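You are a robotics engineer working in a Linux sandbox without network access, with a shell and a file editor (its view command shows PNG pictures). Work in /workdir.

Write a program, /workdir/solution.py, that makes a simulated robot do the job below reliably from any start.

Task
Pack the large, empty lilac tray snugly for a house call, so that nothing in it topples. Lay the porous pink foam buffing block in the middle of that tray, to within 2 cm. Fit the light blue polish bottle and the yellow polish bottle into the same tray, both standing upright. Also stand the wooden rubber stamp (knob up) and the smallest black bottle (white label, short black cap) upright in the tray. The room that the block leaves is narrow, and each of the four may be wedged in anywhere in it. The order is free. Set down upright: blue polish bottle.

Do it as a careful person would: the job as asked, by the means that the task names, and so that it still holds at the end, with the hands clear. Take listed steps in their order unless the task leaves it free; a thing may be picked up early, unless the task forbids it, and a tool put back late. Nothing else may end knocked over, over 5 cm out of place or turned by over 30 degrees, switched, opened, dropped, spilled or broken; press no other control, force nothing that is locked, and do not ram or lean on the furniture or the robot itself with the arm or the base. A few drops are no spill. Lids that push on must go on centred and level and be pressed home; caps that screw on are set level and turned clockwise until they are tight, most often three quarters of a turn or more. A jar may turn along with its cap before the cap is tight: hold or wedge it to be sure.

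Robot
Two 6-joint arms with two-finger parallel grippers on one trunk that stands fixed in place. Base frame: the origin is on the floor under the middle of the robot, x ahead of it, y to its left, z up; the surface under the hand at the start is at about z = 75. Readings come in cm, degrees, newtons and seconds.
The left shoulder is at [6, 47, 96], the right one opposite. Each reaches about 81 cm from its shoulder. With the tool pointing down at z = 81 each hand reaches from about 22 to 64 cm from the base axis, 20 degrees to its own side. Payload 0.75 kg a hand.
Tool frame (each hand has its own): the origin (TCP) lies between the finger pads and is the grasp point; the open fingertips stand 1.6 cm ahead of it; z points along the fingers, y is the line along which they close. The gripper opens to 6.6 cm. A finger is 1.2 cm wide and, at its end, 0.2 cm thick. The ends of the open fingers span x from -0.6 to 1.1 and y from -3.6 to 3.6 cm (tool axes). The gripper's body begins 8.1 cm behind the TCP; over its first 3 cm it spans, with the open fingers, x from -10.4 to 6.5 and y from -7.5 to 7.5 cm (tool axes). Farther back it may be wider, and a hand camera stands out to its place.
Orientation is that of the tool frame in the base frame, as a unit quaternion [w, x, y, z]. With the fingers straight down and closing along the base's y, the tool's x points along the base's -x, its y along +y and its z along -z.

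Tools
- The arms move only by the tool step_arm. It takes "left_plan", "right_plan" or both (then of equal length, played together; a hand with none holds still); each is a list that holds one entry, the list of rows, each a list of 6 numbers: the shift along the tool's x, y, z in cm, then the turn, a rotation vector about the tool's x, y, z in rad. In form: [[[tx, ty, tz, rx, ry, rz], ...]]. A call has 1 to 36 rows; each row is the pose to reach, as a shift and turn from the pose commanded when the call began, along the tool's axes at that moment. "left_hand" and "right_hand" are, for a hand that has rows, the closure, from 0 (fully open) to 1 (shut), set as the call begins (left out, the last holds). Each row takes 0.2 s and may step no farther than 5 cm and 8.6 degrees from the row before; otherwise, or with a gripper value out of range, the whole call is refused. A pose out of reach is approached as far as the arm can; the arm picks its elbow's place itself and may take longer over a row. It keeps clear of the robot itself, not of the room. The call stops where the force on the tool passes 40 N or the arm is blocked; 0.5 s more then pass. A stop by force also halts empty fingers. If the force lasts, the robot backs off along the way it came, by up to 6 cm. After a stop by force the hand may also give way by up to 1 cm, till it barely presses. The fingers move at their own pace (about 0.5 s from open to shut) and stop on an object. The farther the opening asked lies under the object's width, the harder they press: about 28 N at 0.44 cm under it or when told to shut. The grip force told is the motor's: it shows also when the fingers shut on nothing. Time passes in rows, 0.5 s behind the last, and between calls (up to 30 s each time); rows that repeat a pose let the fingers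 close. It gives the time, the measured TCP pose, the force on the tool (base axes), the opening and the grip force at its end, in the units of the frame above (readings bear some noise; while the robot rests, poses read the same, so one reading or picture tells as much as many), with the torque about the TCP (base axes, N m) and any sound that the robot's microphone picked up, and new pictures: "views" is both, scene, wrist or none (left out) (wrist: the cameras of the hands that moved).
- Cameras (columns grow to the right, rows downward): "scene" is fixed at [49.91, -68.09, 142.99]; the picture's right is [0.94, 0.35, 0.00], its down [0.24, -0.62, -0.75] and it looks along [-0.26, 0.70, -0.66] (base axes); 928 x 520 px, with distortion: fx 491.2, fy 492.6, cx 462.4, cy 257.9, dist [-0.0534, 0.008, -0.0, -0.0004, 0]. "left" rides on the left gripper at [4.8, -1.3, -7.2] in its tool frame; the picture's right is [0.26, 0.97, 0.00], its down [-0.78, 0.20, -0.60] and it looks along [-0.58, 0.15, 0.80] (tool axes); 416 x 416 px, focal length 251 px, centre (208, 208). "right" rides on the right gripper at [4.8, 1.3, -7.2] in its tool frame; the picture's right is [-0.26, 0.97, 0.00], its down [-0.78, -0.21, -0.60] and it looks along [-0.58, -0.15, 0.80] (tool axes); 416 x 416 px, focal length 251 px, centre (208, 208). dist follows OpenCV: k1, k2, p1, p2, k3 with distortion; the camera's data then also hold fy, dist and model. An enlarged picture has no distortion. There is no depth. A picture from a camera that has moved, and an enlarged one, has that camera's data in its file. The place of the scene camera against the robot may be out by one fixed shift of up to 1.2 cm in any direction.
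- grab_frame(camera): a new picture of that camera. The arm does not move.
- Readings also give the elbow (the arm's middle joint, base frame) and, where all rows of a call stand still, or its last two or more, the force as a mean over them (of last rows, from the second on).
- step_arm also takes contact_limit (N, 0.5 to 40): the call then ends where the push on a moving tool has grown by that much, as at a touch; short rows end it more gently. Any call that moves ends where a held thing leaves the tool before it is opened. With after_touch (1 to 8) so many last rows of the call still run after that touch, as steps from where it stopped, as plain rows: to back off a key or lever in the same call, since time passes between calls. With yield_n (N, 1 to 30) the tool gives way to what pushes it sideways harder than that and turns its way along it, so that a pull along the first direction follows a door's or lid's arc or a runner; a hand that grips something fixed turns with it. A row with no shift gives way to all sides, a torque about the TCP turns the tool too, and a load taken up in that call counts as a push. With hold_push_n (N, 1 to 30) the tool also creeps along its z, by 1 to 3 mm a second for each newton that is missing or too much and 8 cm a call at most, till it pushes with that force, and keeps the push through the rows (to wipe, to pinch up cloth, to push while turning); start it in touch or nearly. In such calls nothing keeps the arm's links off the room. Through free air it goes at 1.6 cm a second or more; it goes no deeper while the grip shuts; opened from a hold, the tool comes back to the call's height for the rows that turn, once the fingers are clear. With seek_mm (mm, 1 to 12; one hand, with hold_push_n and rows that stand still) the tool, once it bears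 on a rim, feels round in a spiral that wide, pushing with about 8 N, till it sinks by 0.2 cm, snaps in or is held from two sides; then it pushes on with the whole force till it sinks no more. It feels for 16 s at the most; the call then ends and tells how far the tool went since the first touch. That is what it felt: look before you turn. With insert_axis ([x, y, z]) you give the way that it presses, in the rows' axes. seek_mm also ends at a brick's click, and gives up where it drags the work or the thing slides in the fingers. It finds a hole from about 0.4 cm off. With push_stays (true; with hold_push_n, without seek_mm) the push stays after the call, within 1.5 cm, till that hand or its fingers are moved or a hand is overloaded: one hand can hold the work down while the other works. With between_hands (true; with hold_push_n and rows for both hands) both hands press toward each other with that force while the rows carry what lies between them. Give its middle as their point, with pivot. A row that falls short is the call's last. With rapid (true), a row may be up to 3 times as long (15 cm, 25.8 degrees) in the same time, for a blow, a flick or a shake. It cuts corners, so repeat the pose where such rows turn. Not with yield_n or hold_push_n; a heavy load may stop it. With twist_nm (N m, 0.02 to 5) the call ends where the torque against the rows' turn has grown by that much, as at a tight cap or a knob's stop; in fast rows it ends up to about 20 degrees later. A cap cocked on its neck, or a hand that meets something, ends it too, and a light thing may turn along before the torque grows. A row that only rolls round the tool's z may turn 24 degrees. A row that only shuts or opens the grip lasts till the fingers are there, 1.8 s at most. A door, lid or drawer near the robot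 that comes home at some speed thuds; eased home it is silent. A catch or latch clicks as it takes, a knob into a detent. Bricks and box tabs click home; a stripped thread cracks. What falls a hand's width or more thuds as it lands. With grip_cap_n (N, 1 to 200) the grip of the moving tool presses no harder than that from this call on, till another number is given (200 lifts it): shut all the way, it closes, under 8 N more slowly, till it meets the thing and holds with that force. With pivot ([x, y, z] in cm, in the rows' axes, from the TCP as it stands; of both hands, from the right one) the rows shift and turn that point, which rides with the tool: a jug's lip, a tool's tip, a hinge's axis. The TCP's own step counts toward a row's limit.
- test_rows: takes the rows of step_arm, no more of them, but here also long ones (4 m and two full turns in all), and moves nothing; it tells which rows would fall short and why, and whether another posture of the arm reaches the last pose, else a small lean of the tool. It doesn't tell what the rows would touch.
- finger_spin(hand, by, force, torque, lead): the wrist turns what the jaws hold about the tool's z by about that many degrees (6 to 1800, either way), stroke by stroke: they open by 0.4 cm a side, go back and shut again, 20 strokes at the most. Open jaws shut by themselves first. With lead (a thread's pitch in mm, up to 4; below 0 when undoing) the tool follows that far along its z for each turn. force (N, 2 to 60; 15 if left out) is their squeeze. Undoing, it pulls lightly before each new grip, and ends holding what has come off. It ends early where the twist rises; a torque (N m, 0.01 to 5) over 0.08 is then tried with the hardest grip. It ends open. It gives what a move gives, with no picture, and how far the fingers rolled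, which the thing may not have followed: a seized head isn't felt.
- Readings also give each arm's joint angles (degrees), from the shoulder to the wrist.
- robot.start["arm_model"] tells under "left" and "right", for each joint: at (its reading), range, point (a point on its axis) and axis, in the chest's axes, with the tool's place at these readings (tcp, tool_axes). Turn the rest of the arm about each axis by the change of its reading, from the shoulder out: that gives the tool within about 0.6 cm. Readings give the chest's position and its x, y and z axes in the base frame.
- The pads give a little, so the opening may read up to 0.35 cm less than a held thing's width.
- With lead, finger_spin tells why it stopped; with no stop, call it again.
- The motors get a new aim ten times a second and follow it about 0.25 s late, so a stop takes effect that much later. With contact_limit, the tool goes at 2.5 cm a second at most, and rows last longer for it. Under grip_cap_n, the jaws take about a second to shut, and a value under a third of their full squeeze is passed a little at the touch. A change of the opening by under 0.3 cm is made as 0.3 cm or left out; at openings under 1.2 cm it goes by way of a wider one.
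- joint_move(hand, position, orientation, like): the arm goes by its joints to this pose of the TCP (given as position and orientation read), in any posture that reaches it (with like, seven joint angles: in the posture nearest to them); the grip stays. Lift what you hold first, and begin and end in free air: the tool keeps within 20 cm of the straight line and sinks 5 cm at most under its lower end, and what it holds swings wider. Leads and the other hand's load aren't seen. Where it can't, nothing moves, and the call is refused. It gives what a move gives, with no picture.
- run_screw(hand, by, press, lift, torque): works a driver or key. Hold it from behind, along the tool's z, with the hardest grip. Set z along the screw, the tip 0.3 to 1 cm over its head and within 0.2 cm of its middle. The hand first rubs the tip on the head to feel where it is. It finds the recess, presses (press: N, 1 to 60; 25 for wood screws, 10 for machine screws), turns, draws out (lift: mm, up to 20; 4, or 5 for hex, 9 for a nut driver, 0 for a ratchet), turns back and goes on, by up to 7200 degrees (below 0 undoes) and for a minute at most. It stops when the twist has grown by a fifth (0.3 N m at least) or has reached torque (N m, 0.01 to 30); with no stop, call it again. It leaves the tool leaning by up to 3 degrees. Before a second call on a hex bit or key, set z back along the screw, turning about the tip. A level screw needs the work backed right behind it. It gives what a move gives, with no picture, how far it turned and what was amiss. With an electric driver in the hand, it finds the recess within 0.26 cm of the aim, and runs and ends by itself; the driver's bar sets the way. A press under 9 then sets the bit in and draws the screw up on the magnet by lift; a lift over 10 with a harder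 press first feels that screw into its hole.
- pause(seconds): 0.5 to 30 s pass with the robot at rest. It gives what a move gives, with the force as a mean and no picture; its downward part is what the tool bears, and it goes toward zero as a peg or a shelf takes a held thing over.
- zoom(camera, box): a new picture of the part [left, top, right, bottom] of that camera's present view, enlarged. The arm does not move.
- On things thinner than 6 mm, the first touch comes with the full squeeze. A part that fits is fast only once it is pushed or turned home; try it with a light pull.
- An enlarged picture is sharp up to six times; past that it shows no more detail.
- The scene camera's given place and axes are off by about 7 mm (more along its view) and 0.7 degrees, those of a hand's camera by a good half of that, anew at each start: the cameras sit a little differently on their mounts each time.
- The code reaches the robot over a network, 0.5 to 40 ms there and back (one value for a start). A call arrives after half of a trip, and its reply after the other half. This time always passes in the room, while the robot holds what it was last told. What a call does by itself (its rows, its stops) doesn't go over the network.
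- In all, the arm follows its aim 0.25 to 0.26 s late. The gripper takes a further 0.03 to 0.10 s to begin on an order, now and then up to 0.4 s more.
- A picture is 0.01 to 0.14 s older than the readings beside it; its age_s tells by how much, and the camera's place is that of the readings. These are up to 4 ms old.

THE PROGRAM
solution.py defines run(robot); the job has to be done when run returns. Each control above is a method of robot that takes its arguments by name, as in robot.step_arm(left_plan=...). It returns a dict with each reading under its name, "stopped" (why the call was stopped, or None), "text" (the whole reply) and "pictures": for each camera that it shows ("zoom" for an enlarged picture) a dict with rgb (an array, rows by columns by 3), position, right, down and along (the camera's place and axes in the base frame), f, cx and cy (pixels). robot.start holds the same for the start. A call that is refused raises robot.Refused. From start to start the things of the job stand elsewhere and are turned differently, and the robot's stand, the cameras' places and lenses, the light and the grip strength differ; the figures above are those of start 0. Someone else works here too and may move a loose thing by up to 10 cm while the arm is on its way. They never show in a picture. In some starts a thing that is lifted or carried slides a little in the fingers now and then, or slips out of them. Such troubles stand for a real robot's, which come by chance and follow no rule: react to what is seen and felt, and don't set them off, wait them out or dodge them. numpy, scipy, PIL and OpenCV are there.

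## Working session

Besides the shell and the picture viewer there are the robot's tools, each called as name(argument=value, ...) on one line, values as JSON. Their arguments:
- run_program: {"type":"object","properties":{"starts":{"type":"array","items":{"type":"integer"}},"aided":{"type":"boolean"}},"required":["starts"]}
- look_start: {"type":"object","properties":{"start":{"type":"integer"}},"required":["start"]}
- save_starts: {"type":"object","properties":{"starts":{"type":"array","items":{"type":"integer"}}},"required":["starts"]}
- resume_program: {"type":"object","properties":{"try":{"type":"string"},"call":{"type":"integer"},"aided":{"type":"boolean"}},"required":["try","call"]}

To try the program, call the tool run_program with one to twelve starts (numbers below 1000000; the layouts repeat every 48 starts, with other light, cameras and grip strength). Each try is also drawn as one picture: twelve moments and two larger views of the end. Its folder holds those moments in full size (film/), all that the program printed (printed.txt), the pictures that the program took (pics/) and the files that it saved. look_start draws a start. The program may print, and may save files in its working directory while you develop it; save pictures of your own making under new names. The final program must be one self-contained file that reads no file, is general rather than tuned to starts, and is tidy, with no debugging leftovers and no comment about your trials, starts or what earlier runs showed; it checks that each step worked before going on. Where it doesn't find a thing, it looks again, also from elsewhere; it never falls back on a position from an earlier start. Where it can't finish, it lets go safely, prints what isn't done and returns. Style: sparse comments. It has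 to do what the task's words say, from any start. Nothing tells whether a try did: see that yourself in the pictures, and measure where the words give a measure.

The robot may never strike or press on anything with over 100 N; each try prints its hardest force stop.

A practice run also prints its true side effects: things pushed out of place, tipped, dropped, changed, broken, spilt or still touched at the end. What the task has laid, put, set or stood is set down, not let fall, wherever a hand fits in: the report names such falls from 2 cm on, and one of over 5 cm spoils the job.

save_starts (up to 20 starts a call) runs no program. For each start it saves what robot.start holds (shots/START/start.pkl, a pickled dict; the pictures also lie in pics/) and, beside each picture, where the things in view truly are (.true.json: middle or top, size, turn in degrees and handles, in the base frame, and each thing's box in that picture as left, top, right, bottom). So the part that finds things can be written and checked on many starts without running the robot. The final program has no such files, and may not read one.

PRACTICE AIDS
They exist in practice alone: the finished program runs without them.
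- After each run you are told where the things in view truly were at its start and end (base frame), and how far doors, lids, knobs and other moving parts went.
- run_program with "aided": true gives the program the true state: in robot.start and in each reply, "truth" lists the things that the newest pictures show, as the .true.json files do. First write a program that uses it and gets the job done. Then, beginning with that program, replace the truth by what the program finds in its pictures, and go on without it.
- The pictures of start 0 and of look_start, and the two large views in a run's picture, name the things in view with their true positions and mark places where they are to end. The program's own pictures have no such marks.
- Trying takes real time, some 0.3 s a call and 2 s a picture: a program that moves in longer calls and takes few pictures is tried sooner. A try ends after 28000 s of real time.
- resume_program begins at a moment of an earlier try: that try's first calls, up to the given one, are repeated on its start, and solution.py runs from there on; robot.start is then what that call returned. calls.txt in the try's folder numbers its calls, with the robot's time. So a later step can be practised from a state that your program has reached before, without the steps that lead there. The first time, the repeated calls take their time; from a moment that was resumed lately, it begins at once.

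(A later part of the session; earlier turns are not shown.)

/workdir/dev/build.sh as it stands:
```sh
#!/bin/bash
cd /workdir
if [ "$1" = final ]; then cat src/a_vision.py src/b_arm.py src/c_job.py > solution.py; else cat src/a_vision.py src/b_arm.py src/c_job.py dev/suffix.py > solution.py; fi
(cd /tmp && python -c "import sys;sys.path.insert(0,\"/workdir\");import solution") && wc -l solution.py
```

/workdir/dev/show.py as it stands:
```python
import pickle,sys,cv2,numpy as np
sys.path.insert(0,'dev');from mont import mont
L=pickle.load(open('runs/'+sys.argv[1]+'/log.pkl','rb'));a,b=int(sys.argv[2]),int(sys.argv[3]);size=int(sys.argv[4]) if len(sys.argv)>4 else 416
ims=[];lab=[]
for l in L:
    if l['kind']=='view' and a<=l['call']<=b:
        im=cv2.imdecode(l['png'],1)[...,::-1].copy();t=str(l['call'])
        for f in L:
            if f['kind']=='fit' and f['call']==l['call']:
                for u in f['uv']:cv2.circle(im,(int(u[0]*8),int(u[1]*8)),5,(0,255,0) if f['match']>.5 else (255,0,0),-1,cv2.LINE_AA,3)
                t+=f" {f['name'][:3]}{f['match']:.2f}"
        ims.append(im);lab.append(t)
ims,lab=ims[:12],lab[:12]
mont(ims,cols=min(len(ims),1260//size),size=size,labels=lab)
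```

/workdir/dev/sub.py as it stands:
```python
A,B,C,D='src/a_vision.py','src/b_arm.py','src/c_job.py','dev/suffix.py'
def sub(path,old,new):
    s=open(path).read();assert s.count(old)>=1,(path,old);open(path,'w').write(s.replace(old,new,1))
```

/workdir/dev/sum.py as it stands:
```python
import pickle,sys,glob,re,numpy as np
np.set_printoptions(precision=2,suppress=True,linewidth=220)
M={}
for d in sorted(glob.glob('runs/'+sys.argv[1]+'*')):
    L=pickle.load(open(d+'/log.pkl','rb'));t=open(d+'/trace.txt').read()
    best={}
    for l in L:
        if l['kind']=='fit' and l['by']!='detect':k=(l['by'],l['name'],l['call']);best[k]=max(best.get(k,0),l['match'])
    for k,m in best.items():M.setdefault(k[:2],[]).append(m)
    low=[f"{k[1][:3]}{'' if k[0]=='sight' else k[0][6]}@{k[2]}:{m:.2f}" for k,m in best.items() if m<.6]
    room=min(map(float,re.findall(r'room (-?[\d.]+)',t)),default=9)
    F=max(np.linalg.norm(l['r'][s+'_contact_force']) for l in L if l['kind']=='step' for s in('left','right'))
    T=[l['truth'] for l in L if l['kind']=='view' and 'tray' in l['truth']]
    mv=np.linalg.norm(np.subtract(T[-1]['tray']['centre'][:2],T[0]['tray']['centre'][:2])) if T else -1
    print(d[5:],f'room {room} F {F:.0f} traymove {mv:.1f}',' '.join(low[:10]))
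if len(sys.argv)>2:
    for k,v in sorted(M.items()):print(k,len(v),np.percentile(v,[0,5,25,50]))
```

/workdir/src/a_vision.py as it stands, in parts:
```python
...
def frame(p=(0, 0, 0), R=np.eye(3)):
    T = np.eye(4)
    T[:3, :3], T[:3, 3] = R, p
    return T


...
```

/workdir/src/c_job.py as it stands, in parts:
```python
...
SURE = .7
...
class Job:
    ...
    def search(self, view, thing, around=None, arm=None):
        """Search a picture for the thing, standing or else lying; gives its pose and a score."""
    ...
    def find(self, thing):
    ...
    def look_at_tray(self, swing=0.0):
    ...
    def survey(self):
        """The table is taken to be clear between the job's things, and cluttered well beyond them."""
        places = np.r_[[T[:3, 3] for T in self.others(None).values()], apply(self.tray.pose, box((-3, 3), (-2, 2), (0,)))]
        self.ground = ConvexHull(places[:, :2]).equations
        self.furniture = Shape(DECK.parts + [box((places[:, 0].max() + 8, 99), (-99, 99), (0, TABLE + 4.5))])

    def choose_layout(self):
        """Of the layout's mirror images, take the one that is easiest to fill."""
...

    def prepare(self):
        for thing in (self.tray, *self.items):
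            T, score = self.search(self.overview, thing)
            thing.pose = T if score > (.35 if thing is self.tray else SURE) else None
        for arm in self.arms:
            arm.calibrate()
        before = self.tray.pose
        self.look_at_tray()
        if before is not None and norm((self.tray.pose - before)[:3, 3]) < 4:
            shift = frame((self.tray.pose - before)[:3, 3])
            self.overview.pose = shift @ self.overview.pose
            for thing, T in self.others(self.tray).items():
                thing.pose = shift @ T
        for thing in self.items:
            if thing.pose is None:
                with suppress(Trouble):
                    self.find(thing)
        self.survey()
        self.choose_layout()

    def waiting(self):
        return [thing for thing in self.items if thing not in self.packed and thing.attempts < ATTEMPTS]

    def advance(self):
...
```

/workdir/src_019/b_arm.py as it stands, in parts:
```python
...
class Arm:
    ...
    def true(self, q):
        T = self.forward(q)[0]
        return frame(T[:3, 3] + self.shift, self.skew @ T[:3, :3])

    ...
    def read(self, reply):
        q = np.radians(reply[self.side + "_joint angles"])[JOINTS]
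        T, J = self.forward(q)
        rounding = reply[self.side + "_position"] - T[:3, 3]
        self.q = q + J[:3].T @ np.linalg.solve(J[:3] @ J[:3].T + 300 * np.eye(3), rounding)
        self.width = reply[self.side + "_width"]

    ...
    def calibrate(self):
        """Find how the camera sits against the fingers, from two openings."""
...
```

run_program(starts=[200028,73,121,102,60,65,106,76], aided=true)

```text
start 200028: the program ran to its end; ended at 396 s after 215 calls; force stops 0; side effects: none; picture: runs/022_start200028/film.png
truly, at the start (base frame, cm): buffing block middle [26.7, -23.1, 76.2], turned 0.0 degrees; swab tray top [32.9, -7.0, 75.4], turned -12.0 degrees; primer bottle middle [27.0, 27.0, 77.4], turned -90.0 degrees; rubber stamp middle [20.5, -34.8, 78.3], turned 20.0 degrees; sky polish bottle middle [35.0, 18.0, 77.4], turned -90.0 degrees; lemon polish bottle middle [35.0, -18.0, 77.4], turned -90.0 degrees; lemon brush cap middle [35.0, -18.0, 78.9], turned -90.0 degrees; sky brush cap middle [35.0, 18.0, 78.9], turned -90.0 degrees; practice nail middle [45.5, -21.5, 78.6], turned 0.0 degrees; practice nail middle [46.1, -26.7, 78.6], turned 0.0 degrees; practice nail middle [45.5, -31.9, 78.6], turned 0.0 degrees; swab tray middle [32.9, -7.0, 75.9], turned -12.0 degrees; gold nail stand middle [45.5, -21.5, 76.8], turned 0.0 degrees; silver nail stand middle [46.1, -26.7, 76.8], turned 0.0 degrees; primer brush cap middle [27.0, 27.0, 78.7], turned -90.0 degrees; practice nail middle [46.1, -37.1, 78.6], turned 0.0 degrees
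truly, at the end (base frame, cm): buffing block middle [33.4, -6.3, 76.6], turned 2.0 degrees; primer bottle middle [30.2, -4.2, 77.8], turned -32.0 degrees; rubber stamp middle [29.1, -9.0, 78.7], turned -102.0 degrees; sky polish bottle middle [32.6, -9.2, 77.8], turned -78.0 degrees; lemon polish bottle middle [35.9, -9.2, 77.8], turned -106.0 degrees; ninety second button middle [47.0, 39.0, 85.0], slid to -0.0 (shut 0.0, open 0.2); sixty second button middle [47.0, 43.0, 85.0], slid to -0.0 (shut 0.0, open 0.2); thirty second button middle [47.0, 47.0, 85.0], slid to -0.0 (shut 0.0, open 0.2); practice nail middle [46.1, -37.1, 78.6], turned 0.0 degrees; practice nail middle [45.5, -31.9, 78.6], turned 0.0 degrees; black nail stand middle [46.1, -37.1, 76.8], turned 0.0 degrees; practice nail middle [46.1, -26.7, 78.6], turned 0.0 degrees; pink nail stand middle [45.5, -31.9, 76.8], turned 0.0 degrees; gel curing lamp middle [52.5, 43.0, 80.0], turned -90.0 degrees; practice nail middle [45.5, -21.5, 78.6], turned 0.0 degrees; silver nail stand middle [46.1, -26.7, 76.8], turned 0.0 degrees
truly, parts that move: ninety second button slides from 0 (shut) to 2 (open) mm: -0 at the start, -0 to -0 on the way, -0 at the end; sixty second button slides from 0 (shut) to 2 (open) mm: -0 at the start, -0 to -0 on the way, -0 at the end; thirty second button slides from 0 (shut) to 2 (open) mm: -0 at the start, -0 to -0 on the way, -0 at the end
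Trying again: injected
All five things are in the tray.
[215] END real 805s

start 73: the program ran to its end; ended at 353 s after 219 calls; force stops 0; side effects: none; picture: runs/022_start73/film.png
truly, at the start (base frame, cm): buffing block middle [27.4, -26.0, 76.2], turned 0.0 degrees; swab tray top [36.0, -11.8, 75.4], turned -4.0 degrees; primer bottle middle [27.0, 22.0, 77.4], turned -90.0 degrees; rubber stamp middle [22.8, -31.4, 78.3], turned -24.0 degrees; sky polish bottle middle [35.0, 13.0, 77.4], turned -90.0 degrees; lemon polish bottle middle [35.0, -23.0, 77.4], turned -90.0 degrees; sky brush cap middle [35.0, 13.0, 78.9], turned -90.0 degrees; lemon brush cap middle [35.0, -23.0, 78.9], turned -90.0 degrees; primer brush cap middle [27.0, 22.0, 78.7], turned -90.0 degrees; swab tray middle [36.0, -11.8, 75.9], turned -4.0 degrees; practice nail middle [45.5, -26.5, 78.6], turned 0.0 degrees; practice nail middle [46.1, -31.7, 78.6], turned 0.0 degrees; practice nail middle [45.5, -36.9, 78.6], turned 0.0 degrees; quilted arm rest middle [55.8, -1.6, 77.2]; gold nail stand middle [45.5, -26.5, 76.8], turned 0.0 degrees; silver nail stand middle [46.1, -31.7, 76.8], turned 0.0 degrees
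truly, at the end (base frame, cm): buffing block middle [36.3, -10.9, 76.6], turned 10.0 degrees; swab tray top [36.1, -11.7, 75.4], turned -4.0 degrees; primer bottle middle [32.8, -9.2, 77.8], turned -50.0 degrees; rubber stamp middle [32.5, -14.2, 78.7], turned -4.0 degrees; sky polish bottle middle [35.9, -13.8, 77.8], turned -109.0 degrees; lemon polish bottle middle [39.4, -13.4, 77.8], turned -80.0 degrees; sixty second button middle [47.0, 38.0, 85.0], slid to -0.0 (shut 0.0, open 0.2); thirty second button middle [47.0, 42.0, 85.0], slid to -0.0 (shut 0.0, open 0.2); ninety second button middle [47.0, 34.0, 85.0], slid to -0.0 (shut 0.0, open 0.2); practice nail middle [45.5, -36.9, 78.6], turned 0.0 degrees; practice nail middle [46.1, -42.1, 78.6], turned 0.0 degrees; practice nail middle [46.1, -31.7, 78.6], turned 0.0 degrees; pink nail stand middle [45.5, -36.9, 76.8], turned 0.0 degrees; practice nail middle [45.5, -26.5, 78.6], turned 0.0 degrees; black nail stand middle [46.1, -42.1, 76.8], turned 0.0 degrees; gel curing lamp middle [52.5, 38.0, 80.0], turned -90.0 degrees
truly, parts that move: sixty second button slides from 0 (shut) to 2 (open) mm: -0 at the start, -0 to -0 on the way, -0 at the end; thirty second button slides from 0 (shut) to 2 (open) mm: -0 at the start, -0 to -0 on the way, -0 at the end; ninety second button slides from 0 (shut) to 2 (open) mm: -0 at the start, -0 to -0 on the way, -0 at the end
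All five things are in the tray.
[219] END real 732s

start 121: the program ran to its end; ended at 355 s after 215 calls; force stops 0; side effects: none; picture: runs/022_start121/film.png
truly, at the start (base frame, cm): buffing block middle [27.4, -26.0, 76.2], turned 0.0 degrees; swab tray top [36.0, -11.8, 75.4], turned -4.0 degrees; primer bottle middle [27.0, 22.0, 77.4], turned -90.0 degrees; rubber stamp middle [22.8, -31.4, 78.3], turned -24.0 degrees; sky polish bottle middle [35.0, 13.0, 77.4], turned -90.0 degrees; lemon polish bottle middle [35.0, -23.0, 77.4], turned -90.0 degrees; sky brush cap middle [35.0, 13.0, 78.9], turned -90.0 degrees; lemon brush cap middle [35.0, -23.0, 78.9], turned -90.0 degrees; practice nail middle [45.5, -36.9, 78.6], turned 0.0 degrees; practice nail middle [46.1, -31.7, 78.6], turned 0.0 degrees; practice nail middle [46.1, -42.1, 78.6], turned 0.0 degrees; practice nail middle [45.5, -26.5, 78.6], turned 0.0 degrees; primer brush cap middle [27.0, 22.0, 78.7], turned -90.0 degrees; swab tray middle [36.0, -11.8, 75.9], turned -4.0 degrees; pink nail stand middle [45.5, -36.9, 76.8], turned 0.0 degrees; silver nail stand middle [46.1, -31.7, 76.8], turned 0.0 degrees
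truly, at the end (base frame, cm): buffing block middle [36.3, -10.8, 76.6], turned 8.0 degrees; swab tray top [36.1, -11.7, 75.4], turned -4.0 degrees; primer bottle middle [32.7, -9.0, 77.8], turned -50.0 degrees; rubber stamp middle [32.6, -14.1, 78.7], turned -4.0 degrees; sky polish bottle middle [35.9, -14.0, 77.8], turned -123.0 degrees; lemon polish bottle middle [39.3, -13.6, 77.8], turned -92.0 degrees; sixty second button middle [47.0, 38.0, 85.0], slid to -0.0 (shut 0.0, open 0.2); thirty second button middle [47.0, 42.0, 85.0], slid to -0.0 (shut 0.0, open 0.2); ninety second button middle [47.0, 34.0, 85.0], slid to -0.0 (shut 0.0, open 0.2); practice nail middle [45.5, -36.9, 78.6], turned 0.0 degrees; practice nail middle [46.1, -42.1, 78.6], turned 0.0 degrees; practice nail middle [46.1, -31.7, 78.6], turned 0.0 degrees; pink nail stand middle [45.5, -36.9, 76.8], turned 0.0 degrees; black nail stand middle [46.1, -42.1, 76.8], turned 0.0 degrees; practice nail middle [45.5, -26.5, 78.6], turned 0.0 degrees; gel curing lamp middle [52.5, 38.0, 80.0], turned -90.0 degrees
truly, parts that move: sixty second button slides from 0 (shut) to 2 (open) mm: -0 at the start, -0 to -0 on the way, -0 at the end; thirty second button slides from 0 (shut) to 2 (open) mm: -0 at the start, -0 to -0 on the way, -0 at the end; ninety second button slides from 0 (shut) to 2 (open) mm: -0 at the start, -0 to -0 on the way, -0 at the end
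All five things are in the tray.
[215] END real 758s

start 102: the program ran to its end; ended at 285 s after 198 calls; force stops 0; side effects: none; picture: runs/022_start102/film.png
truly, at the start (base frame, cm): buffing block middle [39.0, -22.8, 76.2], turned 0.0 degrees; swab tray top [35.5, 0.7, 75.4], turned -141.0 degrees; primer bottle middle [37.0, 27.0, 77.4], turned -90.0 degrees; rubber stamp middle [34.8, -38.9, 78.3], turned 124.0 degrees; sky polish bottle middle [45.0, 18.0, 77.4], turned -90.0 degrees; lemon polish bottle middle [45.0, -18.0, 77.4], turned -90.0 degrees; sky brush cap middle [45.0, 18.0, 78.9], turned -90.0 degrees; swab tray middle [35.5, 0.7, 75.9], turned -141.0 degrees; primer brush cap middle [37.0, 27.0, 78.7], turned -90.0 degrees; lemon brush cap middle [45.0, -18.0, 78.9], turned -90.0 degrees; practice nail middle [55.5, -21.5, 78.6], turned 0.0 degrees; practice nail middle [56.1, -26.7, 78.6], turned 0.0 degrees; gold nail stand middle [55.5, -21.5, 76.8], turned 0.0 degrees; practice nail middle [55.5, -31.9, 78.6], turned 0.0 degrees; silver nail stand middle [56.1, -26.7, 76.8], turned 0.0 degrees; quilted arm rest middle [65.8, 3.4, 77.2]
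truly, at the end (base frame, cm): buffing block middle [36.2, -0.1, 76.6], turned 27.0 degrees; swab tray top [35.5, 0.7, 75.4], turned -141.0 degrees; primer bottle middle [34.6, -4.2, 77.8], turned -67.0 degrees; rubber stamp middle [31.0, 0.3, 78.7], turned 129.0 degrees; sky polish bottle middle [34.0, 2.1, 77.8], turned -114.0 degrees; lemon polish bottle middle [37.1, 4.5, 77.8], turned -99.0 degrees; ninety second button middle [57.0, 39.0, 85.0], slid to -0.0 (shut 0.0, open 0.2); sixty second button middle [57.0, 43.0, 85.0], slid to -0.0 (shut 0.0, open 0.2); thirty second button middle [57.0, 47.0, 85.0], slid to -0.0 (shut 0.0, open 0.2); practice nail middle [56.1, -37.1, 78.6], turned 0.0 degrees; practice nail middle [55.5, -31.9, 78.6], turned 0.0 degrees; black nail stand middle [56.1, -37.1, 76.8], turned 0.0 degrees; practice nail middle [56.1, -26.7, 78.6], turned 0.0 degrees; pink nail stand middle [55.5, -31.9, 76.8], turned 0.0 degrees; emery board middle [53.8, -54.5, 75.2], turned -88.0 degrees; practice nail middle [55.5, -21.5, 78.6], turned 0.0 degrees
truly, parts that move: ninety second button slides from 0 (shut) to 2 (open) mm: -0 at the start, -0 to -0 on the way, -0 at the end; sixty second button slides from 0 (shut) to 2 (open) mm: -0 at the start, -0 to -0 on the way, -0 at the end; thirty second button slides from 0 (shut) to 2 (open) mm: -0 at the start, -0 to -0 on the way, -0 at the end
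All five things are in the tray.
[198] END real 583s

start 60: the program ran to its end; ended at 344 s after 203 calls; force stops 0; side effects: none; picture: runs/022_start60/film.png
truly, at the start (base frame, cm): buffing block middle [26.7, -23.1, 76.2], turned 0.0 degrees; swab tray top [32.9, -7.0, 75.4], turned -12.0 degrees; primer bottle middle [27.0, 27.0, 77.4], turned -90.0 degrees; rubber stamp middle [20.5, -34.8, 78.3], turned 20.0 degrees; sky polish bottle middle [35.0, 18.0, 77.4], turned -90.0 degrees; lemon polish bottle middle [35.0, -18.0, 77.4], turned -90.0 degrees; practice nail middle [46.1, -26.7, 78.6], turned 0.0 degrees; practice nail middle [45.5, -31.9, 78.6], turned 0.0 degrees; practice nail middle [45.5, -21.5, 78.6], turned 0.0 degrees; sky brush cap middle [35.0, 18.0, 78.9], turned -90.0 degrees; practice nail middle [46.1, -37.1, 78.6], turned 0.0 degrees; lemon brush cap middle [35.0, -18.0, 78.9], turned -90.0 degrees; silver nail stand middle [46.1, -26.7, 76.8], turned 0.0 degrees; pink nail stand middle [45.5, -31.9, 76.8], turned 0.0 degrees; gold nail stand middle [45.5, -21.5, 76.8], turned 0.0 degrees; black nail stand middle [46.1, -37.1, 76.8], turned 0.0 degrees
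truly, at the end (base frame, cm): buffing block middle [33.5, -6.0, 76.6], turned 0.0 degrees; swab tray top [33.0, -6.9, 75.4], turned -12.0 degrees; primer bottle middle [30.2, -3.7, 77.8], turned -62.0 degrees; rubber stamp middle [29.0, -8.9, 78.7], turned 168.0 degrees; sky polish bottle middle [32.5, -9.4, 77.8], turned -147.0 degrees; lemon polish bottle middle [36.1, -9.0, 77.8], turned -107.0 degrees; practice nail middle [46.1, -37.1, 78.6], turned 0.0 degrees; practice nail middle [45.5, -31.9, 78.6], turned 0.0 degrees; black nail stand middle [46.1, -37.1, 76.8], turned 0.0 degrees; practice nail middle [46.1, -26.7, 78.6], turned 0.0 degrees; pink nail stand middle [45.5, -31.9, 76.8], turned 0.0 degrees; practice nail middle [45.5, -21.5, 78.6], turned 0.0 degrees; emery board middle [43.8, -54.5, 75.2], turned -88.0 degrees; silver nail stand middle [46.1, -26.7, 76.8], turned 0.0 degrees; gold nail stand middle [45.5, -21.5, 76.8], turned 0.0 degrees; sky brush cap middle [32.5, -9.4, 79.3], turned -147.0 degrees
truly, parts that move: sixty second button slides from 0 (shut) to 2 (open) mm: -0 at the start, -0 to -0 on the way, -0 at the end; ninety second button slides from 0 (shut) to 2 (open) mm: -0 at the start, -0 to -0 on the way, -0 at the end
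Trying again: the buffing block is no longer under the hand
All five things are in the tray.
[203] END real 709s

start 65: the program ran to its end; ended at 327 s after 206 calls; force stops 0; side effects: none; picture: runs/022_start65/film.png
truly, at the start (base frame, cm): buffing block middle [25.6, -23.8, 76.2], turned 0.0 degrees; swab tray top [38.8, -4.2, 75.4], turned 100.0 degrees; primer bottle middle [32.0, 22.0, 77.4], turned -90.0 degrees; rubber stamp middle [39.4, -37.5, 78.3], turned 112.0 degrees; sky polish bottle middle [40.0, 13.0, 77.4], turned -90.0 degrees; lemon polish bottle middle [40.0, -23.0, 77.4], turned -90.0 degrees; sky brush cap middle [40.0, 13.0, 78.9], turned -90.0 degrees; primer brush cap middle [32.0, 22.0, 78.7], turned -90.0 degrees; lemon brush cap middle [40.0, -23.0, 78.9], turned -90.0 degrees; swab tray middle [38.8, -4.2, 75.9], turned 100.0 degrees; practice nail middle [50.5, -26.5, 78.6], turned 0.0 degrees; practice nail middle [51.1, -31.7, 78.6], turned 0.0 degrees; ninety second button middle [52.0, 34.0, 85.0], slid to -0.0 (shut 0.0, open 0.2); gold nail stand middle [50.5, -26.5, 76.8], turned 0.0 degrees; practice nail middle [50.5, -36.9, 78.6], turned 0.0 degrees; silver nail stand middle [51.1, -31.7, 76.8], turned 0.0 degrees
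truly, at the end (base frame, cm): buffing block middle [39.8, -3.9, 76.6], turned -92.0 degrees; swab tray top [38.9, -4.1, 75.4], turned 99.0 degrees; primer bottle middle [42.4, -7.4, 77.8], turned -145.0 degrees; rubber stamp middle [36.8, -8.2, 78.7], turned -171.0 degrees; sky polish bottle middle [36.8, -4.9, 77.8], turned -125.0 degrees; lemon polish bottle middle [36.6, -1.2, 77.8], turned -51.0 degrees; thirty second button middle [52.0, 42.0, 85.0], slid to -0.0 (shut 0.0, open 0.2); sixty second button middle [52.0, 38.0, 85.0], slid to -0.0 (shut 0.0, open 0.2); ninety second button middle [52.0, 34.0, 85.0], slid to -0.0 (shut 0.0, open 0.2); practice nail middle [50.5, -36.9, 78.6], turned 0.0 degrees; practice nail middle [51.1, -42.1, 78.6], turned 0.0 degrees; practice nail middle [51.1, -31.7, 78.6], turned 0.0 degrees; pink nail stand middle [50.5, -36.9, 76.8], turned 0.0 degrees; black nail stand middle [51.1, -42.1, 76.8], turned 0.0 degrees; practice nail middle [50.5, -26.5, 78.6], turned 0.0 degrees; silver nail stand middle [51.1, -31.7, 76.8], turned 0.0 degrees
truly, parts that move: ninety second button slides from 0 (shut) to 2 (open) mm: -0 at the start, -0 to -0 on the way, -0 at the end; thirty second button slides from 0 (shut) to 2 (open) mm: -0 at the start, -0 to -0 on the way, -0 at the end; sixty second button slides from 0 (shut) to 2 (open) mm: -0 at the start, -0 to -0 on the way, -0 at the end; rhinestone box lid turns from 0 (shut) to 115 (open) degrees: -0 at the start, -0 to -0 on the way, -0 at the end
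All five things are in the tray.
[206] END real 666s

start 106: the program ran to its end; ended at 448 s after 310 calls; force stops 0; side effects: none; picture: runs/022_start106/film.png
truly, at the start (base frame, cm): buffing block middle [35.3, -7.3, 76.2], turned 0.0 degrees; swab tray top [36.7, 9.6, 75.4], turned 175.0 degrees; primer bottle middle [27.0, 32.0, 77.4], turned -90.0 degrees; rubber stamp middle [22.1, -29.6, 78.3], turned -97.0 degrees; sky polish bottle middle [35.0, 23.0, 77.4], turned -90.0 degrees; lemon polish bottle middle [35.0, -13.0, 77.4], turned -90.0 degrees; sky brush cap middle [35.0, 23.0, 78.9], turned -90.0 degrees; primer brush cap middle [27.0, 32.0, 78.7], turned -90.0 degrees; lemon brush cap middle [35.0, -13.0, 78.9], turned -90.0 degrees; swab tray middle [36.7, 9.6, 75.9], turned 175.0 degrees; quilted arm rest middle [55.8, 8.4, 77.2]; practice nail middle [45.5, -16.5, 78.6], turned 0.0 degrees; practice nail middle [46.1, -21.7, 78.6], turned 0.0 degrees; gold nail stand middle [45.5, -16.5, 76.8], turned 0.0 degrees; practice nail middle [45.5, -26.9, 78.6], turned 0.0 degrees; silver nail stand middle [46.1, -21.7, 76.8], turned 0.0 degrees
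truly, at the end (base frame, cm): buffing block middle [36.9, 8.4, 76.6], turned 163.0 degrees; swab tray top [36.9, 9.4, 75.4], turned 174.0 degrees; primer bottle middle [32.9, 7.0, 77.8], turned -88.0 degrees; rubber stamp middle [33.6, 12.5, 78.7], turned -95.0 degrees; sky polish bottle middle [36.9, 11.6, 77.8], turned -102.0 degrees; lemon polish bottle middle [40.4, 10.8, 77.8], turned -40.0 degrees; practice nail middle [46.1, -32.1, 78.6], turned 0.0 degrees; practice nail middle [45.5, -26.9, 78.6], turned 0.0 degrees; emery board middle [43.8, -49.5, 75.2], turned -88.0 degrees; black nail stand middle [46.1, -32.1, 76.8], turned 0.0 degrees; pink nail stand middle [45.5, -26.9, 76.8], turned 0.0 degrees; practice nail middle [46.1, -21.7, 78.6], turned 0.0 degrees; sky brush cap middle [36.9, 11.6, 79.3], turned -102.0 degrees; silver nail stand middle [46.1, -21.7, 76.8], turned 0.0 degrees; lemon brush cap middle [40.4, 10.8, 79.3], turned -40.0 degrees; practice nail middle [45.5, -16.5, 78.6], turned 0.0 degrees
truly, parts that move: ninety second button slides from 0 (shut) to 2 (open) mm: -0 at the start, -0 to -0 on the way, -0 at the end; sixty second button slides from 0 (shut) to 2 (open) mm: -0 at the start, -0 to -0 on the way, -0 at the end
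All five things are in the tray.
[310] END real 921s

start 76: the program ran to its end; ended at 335 s after 214 calls; force stops 0; side effects: none; picture: runs/022_start76/film.png
truly, at the start (base frame, cm): buffing block middle [34.2, -7.5, 76.2], turned 0.0 degrees; swab tray top [30.2, 3.3, 75.4], turned 74.0 degrees; primer bottle middle [32.0, 27.0, 77.4], turned -90.0 degrees; rubber stamp middle [43.7, -32.7, 78.3], turned 178.0 degrees; sky polish bottle middle [40.0, 18.0, 77.4], turned -90.0 degrees; lemon polish bottle middle [40.0, -18.0, 77.4], turned -90.0 degrees; lemon brush cap middle [40.0, -18.0, 78.9], turned -90.0 degrees; sky brush cap middle [40.0, 18.0, 78.9], turned -90.0 degrees; practice nail middle [50.5, -21.5, 78.6], turned 0.0 degrees; practice nail middle [51.1, -26.7, 78.6], turned 0.0 degrees; primer brush cap middle [32.0, 27.0, 78.7], turned -90.0 degrees; gold nail stand middle [50.5, -21.5, 76.8], turned 0.0 degrees; practice nail middle [50.5, -31.9, 78.6], turned 0.0 degrees; swab tray middle [30.2, 3.3, 75.9], turned 74.0 degrees; silver nail stand middle [51.1, -26.7, 76.8], turned 0.0 degrees; pink nail stand middle [50.5, -31.9, 76.8], turned 0.0 degrees
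truly, at the end (base frame, cm): buffing block middle [31.2, 2.9, 76.6], turned -94.0 degrees; swab tray top [30.3, 3.5, 75.4], turned 74.0 degrees; primer bottle middle [34.1, 6.2, 77.8], turned -139.0 degrees; rubber stamp middle [28.6, 7.5, 78.7], turned -101.0 degrees; sky polish bottle middle [28.1, 4.1, 77.8], turned -105.0 degrees; lemon polish bottle middle [27.7, 0.8, 77.8], turned -74.0 degrees; practice nail middle [51.1, -37.1, 78.6], turned 0.0 degrees; practice nail middle [50.5, -31.9, 78.6], turned 0.0 degrees; black nail stand middle [51.1, -37.1, 76.8], turned 0.0 degrees; practice nail middle [51.1, -26.7, 78.6], turned 0.0 degrees; pink nail stand middle [50.5, -31.9, 76.8], turned 0.0 degrees; gel curing lamp middle [57.5, 43.0, 80.0], turned -90.0 degrees; practice nail middle [50.5, -21.5, 78.6], turned 0.0 degrees; emery board middle [48.8, -54.5, 75.2], turned -88.0 degrees; silver nail stand middle [51.1, -26.7, 76.8], turned 0.0 degrees; gold nail stand middle [50.5, -21.5, 76.8], turned 0.0 degrees
truly, parts that move: tweezers leg turns from 0 (shut) to 4 (open) degrees: -0 at the start, -0 to -0 on the way, -0 at the end; rhinestone box lid turns from 0 (shut) to 115 (open) degrees: -0 at the start, -0 to -0 on the way, -0 at the end; remover pump slides from 0 (shut) to 12 (open) mm: -0 at the start, -0 to -0 on the way, -0 at the end; ninety second button slides from 0 (shut) to 2 (open) mm: -0 at the start, -0 to -0 on the way, -0 at the end
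Trying again: the buffing block is no longer under the hand
All five things are in the tray.
[214] END real 679s
```

```bash
cd /workdir; cp -r src src_022; for r in 106 60 76; do echo == $r; grep -E "PLAN|TROUBLE|DONE|detect" runs/022_start$r/trace.txt | cut -c1-260; done; python dev/sum.py 022 | tail -30
```

```text
== 106
[  0     0s]    detect tray  0.98 [37.89  9.41 75.01]
[  0     0s]    detect buffing block  0.89 [36.51 -7.36 74.97]
[  0     0s]    detect blue bottle  0.86 [36.09 22.71 75.01]
[  0     0s]    detect yellow bottle  0.89 [ 36.25 -13.    75.  ]
[  0     0s]    detect stamp  0.72 [ 23.66 -29.    74.99]
[  0     0s]    detect black bottle  0.83 [28.11 31.76 75.01]
[ 13    43s] PLAN yellow bottle right at [ 35.3  -12.84  75.  ] tilt 0 reach/roll [45.46 -0.08] spot [ 28.  -15.5  75. ] there [38.92  0.09]
[ 26    65s] PLAN yellow bottle right at [ 35.04 -13.22  84.55] tilt 2 reach/roll None spot [ 28.  -15.5  75. ] there [38.74 -0.16]
[ 38    79s] DONE skew [array([-2.4,  2.6, -0. ]), array([-1.9, -3.1, -0. ])] shift [ 0.15 -0.22] real 192s
[ 38    79s] PLAN buffing block right at [36.34 -7.97 75.  ] tilt 0 reach/roll [49.54 -1.07] spot [29.5 -2.  75. ] there [50.95  0.51]
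[ 40    84s] PLAN buffing block right at [35.56 -7.87 75.  ] tilt 0 reach/roll [49.14 -1.07] spot [29.5 -2.  75. ] there [50.95  0.51]
[ 52   102s] PLAN buffing block right at [35.51 -7.45 84.33] tilt 0 reach/roll None spot [29.5 -2.  75. ] there [51.04  0.51]
[ 64   120s] DONE skew [array([-2.4,  2.6, -0. ]), array([-1.7, -4. , -0. ])] shift [ 0.15 -0.25] real 281s
[ 64   120s] PLAN buffing block left at [29.76 -1.9  75.  ] tilt 12 reach/roll [50.77 -0.44] spot None there [45.96  0.57]
[ 77   145s] PLAN buffing block left at [29.38 -1.92 84.38] tilt 12 reach/roll None spot None there [46.17  0.56]
[ 98   168s] DONE skew [array([-1.4,  3.2,  0. ]), array([-1.7, -4. , -0. ])] shift [ 0.01 -0.25] real 381s
[ 98   168s] PLAN blue bottle left at [35.13 22.87 75.  ] tilt 0 reach/roll [38.34 -0.07] spot None there [47.78 -0.11]
[110   185s] PLAN blue bottle left at [35.13 23.02 84.66] tilt 1 reach/roll None spot None there [47.49 -0.1 ]
[131   208s] DONE skew [array([-2. ,  2.5,  0. ]), array([-1.7, -4. , -0. ])] shift [ 0.13 -0.25] real 476s
[131   208s] PLAN yellow bottle right at [ 26.79 -14.39  75.  ] tilt 12 reach/roll [35.49 -0.53] spot [28.  1. 75.] there [49.06 -0.1 ]
[134   216s] PLAN yellow bottle right at [ 27.99 -16.37  75.  ] tilt 12 reach/roll [34.1  -0.18] spot [28.  1. 75.] there [49.06 -0.1 ]
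[146   232s] PLAN yellow bottle right at [ 28.24 -15.61  84.71] tilt 12 reach/roll None spot [28.  1. 75.] there [49.14 -0.1 ]
[158   246s] DONE skew [array([-2. ,  2.5,  0. ]), array([-1.8, -4.9, -0. ])] shift [ 0.13 -0.2 ] real 549s
[158   246s] PLAN yellow bottle left at [28.36  0.72 75.  ] tilt 12 reach/roll [47.91  0.36] spot None there [47.19  0.69]
[171   266s] PLAN yellow bottle left at [27.78  1.47 84.3 ] tilt 12 reach/roll None spot None there [47.6   0.71]
[196   294s] DONE skew [array([-2.4,  2.5, -0. ]), array([-1.8, -4.9, -0. ])] shift [-0.05 -0.2 ] real 661s
[196   294s] PLAN stamp right at [ 22.71 -28.84  75.  ] tilt 12 reach/roll [27.57  2.36] spot [29.5 -0.5 75. ] there [49.36  0.78]
[212   322s] PLAN stamp right at [ 22.12 -29.64  84.63] tilt 12 reach/roll None spot [29.5 -0.5 75. ] there [49.46  0.8 ]
[224   340s] DONE skew [array([-2.4,  2.5, -0. ]), array([-3. , -4.6, -0. ])] shift [-0.05 -0.19] real 731s
[224   340s] PLAN stamp left at [30.23 -0.64 75.  ] tilt 12 reach/roll [49.73 -0.21] spot None there [42.66  1.06]
[237   363s] PLAN stamp left at [29.66 -0.57 84.38] tilt 13 reach/roll None spot None there [43.47  1.08]
[274   399s] DONE skew [array([-2.3,  2.8,  0. ]), array([-3. , -4.6, -0. ])] shift [-0.13 -0.19] real 833s
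[274   399s] PLAN black bottle left at [27.15 31.92 75.  ] tilt 0 reach/roll [26.62 -0.13] spot None there [49.17  0.29]
[286   417s] PLAN black bottle left at [27.12 32.   84.72] tilt 3 reach/roll None spot None there [49.47  0.31]
[307   441s] DONE skew [array([-1.8,  2.8,  0. ]), array([-3. , -4.6, -0. ])] shift [ 0.02 -0.19] real 914s
== 60
[  0     0s]    detect tray  0.80 [32.55 -6.25 74.87]
[  0     0s]    detect buffing block  0.80 [ 26.51 -22.05  74.94]
[  0     0s]    detect blue bottle  0.90 [34.87 18.38 74.99]
[  0     0s]    detect yellow bottle  0.81 [ 34.69 -17.08  74.99]
[  0     0s]    detect stamp  0.69 [ 20.52 -33.35  74.99]
[  0     0s]    detect black bottle  0.73 [27.11 27.3  74.99]
[ 15    50s]    detect stamp  0.70 [ 20.84 -34.39  74.98]
[ 17    56s]    detect stamp  0.71 [ 21.24 -33.51  73.86]
[ 17    56s] PLAN buffing block right at [ 26.83 -23.09  75.  ] tilt 0 reach/roll [31.9  -0.84] spot None there [49.07 -1.06]
[ 23    71s] TROUBLE the buffing block is no longer under the hand {'buf': ([35.2, -23.8, 76.2], 0), 'bla': ([27.0, 27.0, 77.4], 0), 'sta': ([20.5, -34.8, 78.3], 0), 'blu': ([35.0, 18.0, 77.4], 0), 'yel': ([35.0, -18.0, 77.4], 0), 'tra': ([32.9, -7.0, 75.9], 0
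[ 26    78s] PLAN buffing block right at [ 26.79 -23.64  75.  ] tilt 0 reach/roll [31.44 -0.92] spot None there [49.11 -1.05]
[ 28    79s] PLAN buffing block right at [ 34.67 -24.37  75.  ] tilt 32 reach/roll [29.63 -0.96] spot None there [44.8  -1.26]
[ 42   102s] PLAN buffing block right at [ 35.33 -24.06  84.65] tilt 31 reach/roll None spot None there [44.84 -1.25]
[ 65   127s] DONE skew [array([0., 0., 0.]), array([-2.2, -1.8,  0. ])] shift [0.   0.02] real 305s
[ 65   127s] PLAN blue bottle left at [35.2  17.35 75.  ] tilt 32 reach/roll [34.67  0.94] spot None there [52.58  0.09]
[ 78   150s] PLAN blue bottle left at [35.24 17.38 84.67] tilt 31 reach/roll None spot None there [53.06  0.1 ]
[ 97   174s] DONE skew [array([-1.6,  3.5,  0.1]), array([-2.2, -1.8,  0. ])] shift [0.11 0.02] real 396s
[ 97   174s] PLAN yellow bottle right at [ 35.32 -19.19  75.  ] tilt 0 reach/roll [40.94  0.01] spot None there [47.72 -0.39]
[110   194s] PLAN yellow bottle right at [ 34.9  -18.17  84.43] tilt 1 reach/roll None spot None there [48.86 -0.39]
[131   220s] DONE skew [array([-1.6,  3.5,  0.1]), array([-1.5, -1.6,  0. ])] shift [ 0.11 -0.3 ] real 488s
[131   220s] PLAN stamp right at [ 21.18 -34.68  75.  ] tilt 22 reach/roll [25.1   2.51] spot None there [47.35 -1.98]
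[144   243s] PLAN stamp right at [ 20.59 -34.67  84.65] tilt 22 reach/roll None spot None there [47.04 -1.98]
[164   277s] DONE skew [array([-1.6,  3.5,  0.1]), array([ 0.1, -0.6, -0. ])] shift [0.11 0.07] real 591s
[164   277s] PLAN black bottle left at [27.43 26.26 75.  ] tilt 22 reach/roll [27.24 -1.3 ] spot None there [49.29 -0.23]
[177   302s] PLAN black bottle left at [26.87 26.82 84.78] tilt 21 reach/roll None spot None there [49.49 -0.21]
[198   327s] DONE skew [array([-0.8,  2.9,  0.1]), array([ 0.1, -0.6, -0. ])] shift [0.31 0.07] real 689s
== 76
[  0     0s]    detect tray  0.90 [30.69  2.35 75.02]
[  0     0s]    detect buffing block  0.90 [34.68 -8.41 75.02]
[  0     0s]    detect blue bottle  0.80 [40.5  17.02 75.01]
[  0     0s]    detect yellow bottle  0.82 [ 40.51 -18.91  75.03]
[  0     0s]    detect stamp  0.61 [ 44.23 -33.05  75.04]
[  0     0s]    detect black bottle  0.87 [32.41 26.2  75.01]
[ 15    45s]    detect stamp  0.50 [ 47.38 -52.76  75.02]
[ 17    52s]    detect stamp  0.38 [ 56.78 -63.15  74.82]
[ 19    58s]    detect stamp  0.64 [ 40.48 -33.53  75.66]
[ 19    58s] PLAN buffing block right at [34.66 -6.71 75.  ] tilt 22 reach/roll [45.53 -1.07] spot None there [50.17  0.46]
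[ 21    68s] PLAN buffing block right at [35.51 -9.2  75.  ] tilt 22 reach/roll [43.96 -1.06] spot None there [50.17  0.46]
[ 23    70s] PLAN buffing block right at [35.31 -9.03 75.  ] tilt 22 reach/roll [43.96 -1.06] spot None there [50.17  0.46]
[ 29    77s] TROUBLE the buffing block is no longer under the hand {'buf': ([43.0, -11.3, 76.2], 0), 'bla': ([32.0, 27.0, 77.4], 0), 'sta': ([43.7, -32.7, 78.3], 0), 'blu': ([40.0, 18.0, 77.4], 0), 'yel': ([40.0, -18.0, 77.4], 0), 'tra': ([30.2, 3.3, 75.9], 0)
[ 32    84s] PLAN buffing block right at [35.3  -8.95 75.  ] tilt 22 reach/roll [44.02 -1.06] spot None there [50.21  0.47]
[ 34    86s] PLAN buffing block right at [ 41.27 -11.4   75.  ] tilt 32 reach/roll [43.94 -1.02] spot None there [47.47  0.5 ]
[ 36    91s] PLAN buffing block right at [ 43.13 -11.83  75.  ] tilt 22 reach/roll [56.4   2.42] spot None there [50.21  0.47]
[ 49   119s] PLAN buffing block right at [ 43.16 -12.2   84.33] tilt 21 reach/roll None spot None there [50.64  0.47]
[ 70   145s] DONE skew [array([-2.5, -0.4, -0. ]), array([ 2.2, -1.5,  0.3])] shift [0.11 0.09] real 314s
[ 70   145s] PLAN blue bottle left at [40.49 18.72 75.  ] tilt 0 reach/roll [45.07 -0.1 ] spot None there [49.55  0.06]
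[ 83   165s] PLAN blue bottle left at [40.21 18.53 84.42] tilt 0 reach/roll None spot None there [49.38  0.07]
[102   188s] DONE skew [array([-2.4, -0.6, -0. ]), array([ 2.2, -1.5,  0.3])] shift [0.04 0.09] real 395s
[102   188s] PLAN yellow bottle right at [ 40.71 -18.84  75.  ] tilt 12 reach/roll [41.01  0.09] spot None there [49.72 -0.1 ]
[115   207s] PLAN yellow bottle right at [ 40.27 -19.03  84.42] tilt 11 reach/roll None spot None there [50.07 -0.1 ]
[142   234s] DONE skew [array([-2.4, -0.6, -0. ]), array([ 3.1, -2. ,  0.3])] shift [0.04 0.12] real 487s
[142   234s] PLAN stamp right at [ 40.7  -33.48  75.  ] tilt 22 reach/roll [31.47 -0.69] spot None there [50.92 -0.13]
[144   238s] PLAN stamp right at [ 43.92 -34.    75.  ] tilt 22 reach/roll [34.86 -0.81] spot None there [50.92 -0.13]
[156   254s] PLAN stamp right at [ 44.44 -34.28  84.73] tilt 22 reach/roll None spot None there [50.81 -0.13]
[177   284s] DONE skew [array([-2.4, -0.6, -0. ]), array([ 3.5, -1.5,  0.2])] shift [0.04 0.35] real 588s
[177   284s] PLAN black bottle left at [32.4  27.89 75.  ] tilt 12 reach/roll [29.   -0.12] spot None there [48.04 -0.67]
[190   304s] PLAN black bottle left at [32.09 27.52 84.76] tilt 12 reach/roll None spot None there [48.69 -0.69]
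[211   327s] DONE skew [array([-1.7, -1.6, -0. ]), array([ 3.5, -1.5,  0.2])] shift [0.17 0.35] real 670s
022_start102 room 0.31 F 28 traymove 0.0 
022_start106 room 0.3 F 25 traymove 0.3 bufp@114:0.59
022_start121 room 0.33 F 21 traymove 0.1 bufp@192:0.51
022_start200028 room 0.3 F 26 traymove 0.1 
022_start60 room 0.28 F 33 traymove 0.1 buf@23:0.16
022_start65 room 0.32 F 23 traymove 0.1 
022_start73 room 0.31 F 21 traymove 0.1 
022_start76 room 0.31 F 36 traymove 0.2 buf@29:0.24 whol@168:0.52 whol@170:0.44 whol@172:0.44
```

```bash
cd /workdir; export OMP_NUM_THREADS=1; python dev/show.py 022_start76 15 19 420 2>&1 | tail -3; sed -n '/^\[ 19/p' runs/022_start76/trace.txt | cut -c1-200
```

```text
[ 19    58s]    detect stamp  0.64 [ 40.48 -33.53  75.66]
[ 19    58s]    fit sight stamp m=0.74 n=43 d [ 1.2   0.48 -0.27] rot [ 1.1 -2.5  0.6]
[ 19    58s]    room 0.34
[ 19    58s] PLAN buffing block right at [34.66 -6.71 75.  ] tilt 22 reach/roll [45.53 -1.07] spot None there [50.17  0.46]
```

View /tmp/a.png

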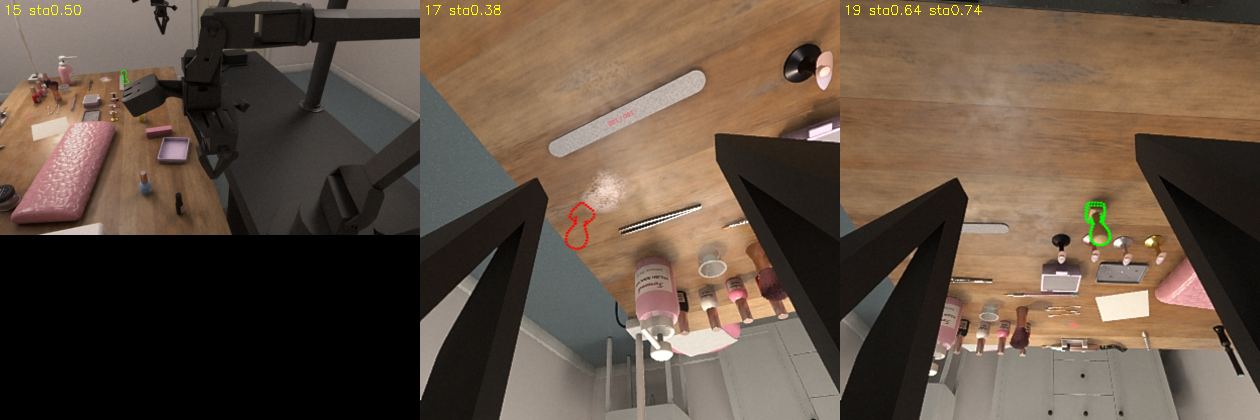

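```bash
cd /workdir; export OMP_NUM_THREADS=1; python - <<'E'
exec(open('dev/sub.py').read())
s=open(C).read()
i,j=s.index('    def prepare('),s.index('    def waiting(')
s=s[:i]+'''    def prepare(self):
        """Find everything. What the scene camera leaves in doubt gets a closer look."""
        for arm in self.arms:
            arm.calibrate()
        self.tray.pose = hint = self.search(self.overview, self.tray)[0]
        self.look_at_tray()
        if hint is not None and norm((self.tray.pose - hint)[:3, 3]) < 4:
            self.overview.pose = frame((self.tray.pose - hint)[:3, 3]) @ self.overview.pose
        doubtful = {}
        for thing in self.items:
            hint, score = self.search(self.overview, thing)
            if score > SURE:
                thing.pose = hint
            else:
                doubtful[thing] = hint
        for thing, hint in doubtful.items():
            thing.pose = hint
            with suppress(Trouble):
                self.find(thing)
        self.survey()
        self.choose_layout()

'''+s[j:]
open(C,'w').write(s)
E
python - <<'E'
import json,glob
t=json.load(open('/workdir/shots/0/pics/000_scene.true.json'))['things']
for x in t: print(x['name'],x.get('centre',x.get('top')),x.get('foot_top_z'),x.get('size'))
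E
```

```text
buffing block [32.1, -11.0, 76.2] [75.0, 77.5] [9.0, 2.5, 2.5]
swab tray [29.3, 10.2, 75.4] None [10.4, 8.4]
primer bottle [32.0, 27.0, 77.4] [75.0, 79.9] [2.0, 2.0, 4.9]
rubber stamp [31.4, -41.0, 78.3] [75.0, 81.6] [2.4, 2.4, 6.6]
sky polish bottle [40.0, 18.0, 77.4] [75.0, 79.8] [3.0, 3.0, 4.8]
lemon polish bottle [40.0, -18.0, 77.4] [75.0, 79.8] [3.0, 3.0, 4.8]
sky brush cap [40.0, 18.0, 78.9] [75.6, 82.2] [1.9, 1.8, 6.6]
primer brush cap [32.0, 27.0, 78.7] [75.6, 81.8] [1.6, 1.6, 6.2]
lemon brush cap [40.0, -18.0, 78.9] [75.6, 82.2] [1.9, 1.8, 6.6]
swab tray [29.3, 10.2, 75.9] [75.0, 76.8] [11.0, 9.0, 1.8]
practice nail [50.5, -21.5, 78.6] [78.5, 78.7] [2.9, 1.2, 0.3]
ninety second button [52.0, 39.0, 85.0] None None
gold nail stand [50.5, -21.5, 76.8] [75.0, 78.6] [3.2, 3.2, 3.6]
practice nail [51.1, -26.7, 78.6] [78.5, 78.7] [2.9, 1.2, 0.3]
sixty second button [52.0, 43.0, 85.0] None None
practice nail [50.5, -31.9, 78.6] [78.5, 78.7] [2.9, 1.2, 0.3]
```

```bash
cd /workdir; dev/build.sh final; python -m pyflakes solution.py 2>&1 | head; awk 'length>120{print FILENAME":"FNR": "length}' src/*.py; python - <<'E'
import ast,re
s=open('/workdir/solution.py').read();t=ast.parse(s)
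names=set()
for n in ast.walk(t):
    if isinstance(n,(ast.FunctionDef,ast.ClassDef)):names.add(n.name)
    if isinstance(n,ast.Attribute) and isinstance(n.ctx,ast.Store):names.add(n.attr)
for n in t.body:
    if isinstance(n,ast.Assign):
        for x in ast.walk(n.targets[0]):
            if isinstance(x,ast.Name):names.add(x.id)
print([n for n in names if len(re.findall(r'\b'+n+r'\b',s))<2])
E
```

```text
1368 solution.py
python3.13: No module named pyflakes
src/a_vision.py:148: 126
src/a_vision.py:278: 122
src/a_vision.py:390: 121
src/b_arm.py:98: 125
src/c_job.py:121: 121
src/c_job.py:249: 123
src/c_job.py:300: 122
src/c_job.py:343: 121
src/c_job.py:351: 121
src/c_job.py:378: 122
src/c_job.py:407: 124
src/c_job.py:449: 124
src/c_job.py:508: 128
[]
```

```bash
cd /workdir; awk 'length>120{print FILENAME":"FNR": "$0}' src/*.py
```

```text
src/a_vision.py:148: BLOCK = Shape([slab(4.5, 1.26, .1, [(.05, 0), (0, .1), (0, 2.35), (.1, 2.44)]), slab(4.48, 1.15, .05, [(0, 2.48), (0, 2.5)])],
src/a_vision.py:278:     return np.array([[x, y, z] for x in np.arange(xs[0], xs[1] + .01, step) for y in np.arange(ys[0], ys[1] + .01, step)])
src/a_vision.py:390:             shifts, scores = edge_scores(view, view.slopes(shape.light), view.pixels(P), normals, 2.5 * sigma[0] / scale)
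src/b_arm.py:98:         """A cost for working near the ends of the arm's range, or with the wrist so straight that it loses a way to turn."""
src/c_job.py:121:         return {other: other.pose for other in (self.tray, *self.items) if other is not thing and other.pose is not None}
src/c_job.py:249:         T, score = self.search(View(self.robot.grab_frame(camera="scene")["pictures"]["scene"], self.overview.pose), thing)
src/c_job.py:300:                 self.packed[thing] = self.packed[thing] + np.r_[change[:2], wrap(change[2])] * (.6 if spread < .2 else .9)
src/c_job.py:343:         middle = apply(T, UP * thing.height / 2 + along * ([4, 0, 0] if thing is self.block else UP * .3 * thing.height))
src/c_job.py:351:             cost += 3 * max(0, 1 - room) ** 2 + 50 * max(0, .35 - room) + 3 * (1 - arm.sees(tool, middle, solids).mean())
src/c_job.py:378:         places = np.r_[[T[:3, 3] for T in self.others(None).values()], apply(self.tray.pose, box((-3, 3), (-2, 2), (0,)))]
src/c_job.py:407:                 return gaps(arrange({**waiting, thing: self.slots[thing]}, fixed), fixed).min() - .1 * (thing is self.block)
src/c_job.py:449:         return [(cost, flat(*p, yaw)) for cost, p in chosen for yaw in ((0, .8, 1.6, 2.4) if thing is self.block else (0,))]
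src/c_job.py:508:             if all(norm((T - other.pose)[:3, 3]) < 1.6 and norm((T - other.pose)[:3, :3]) < .35 for other, T in before.items()):
```

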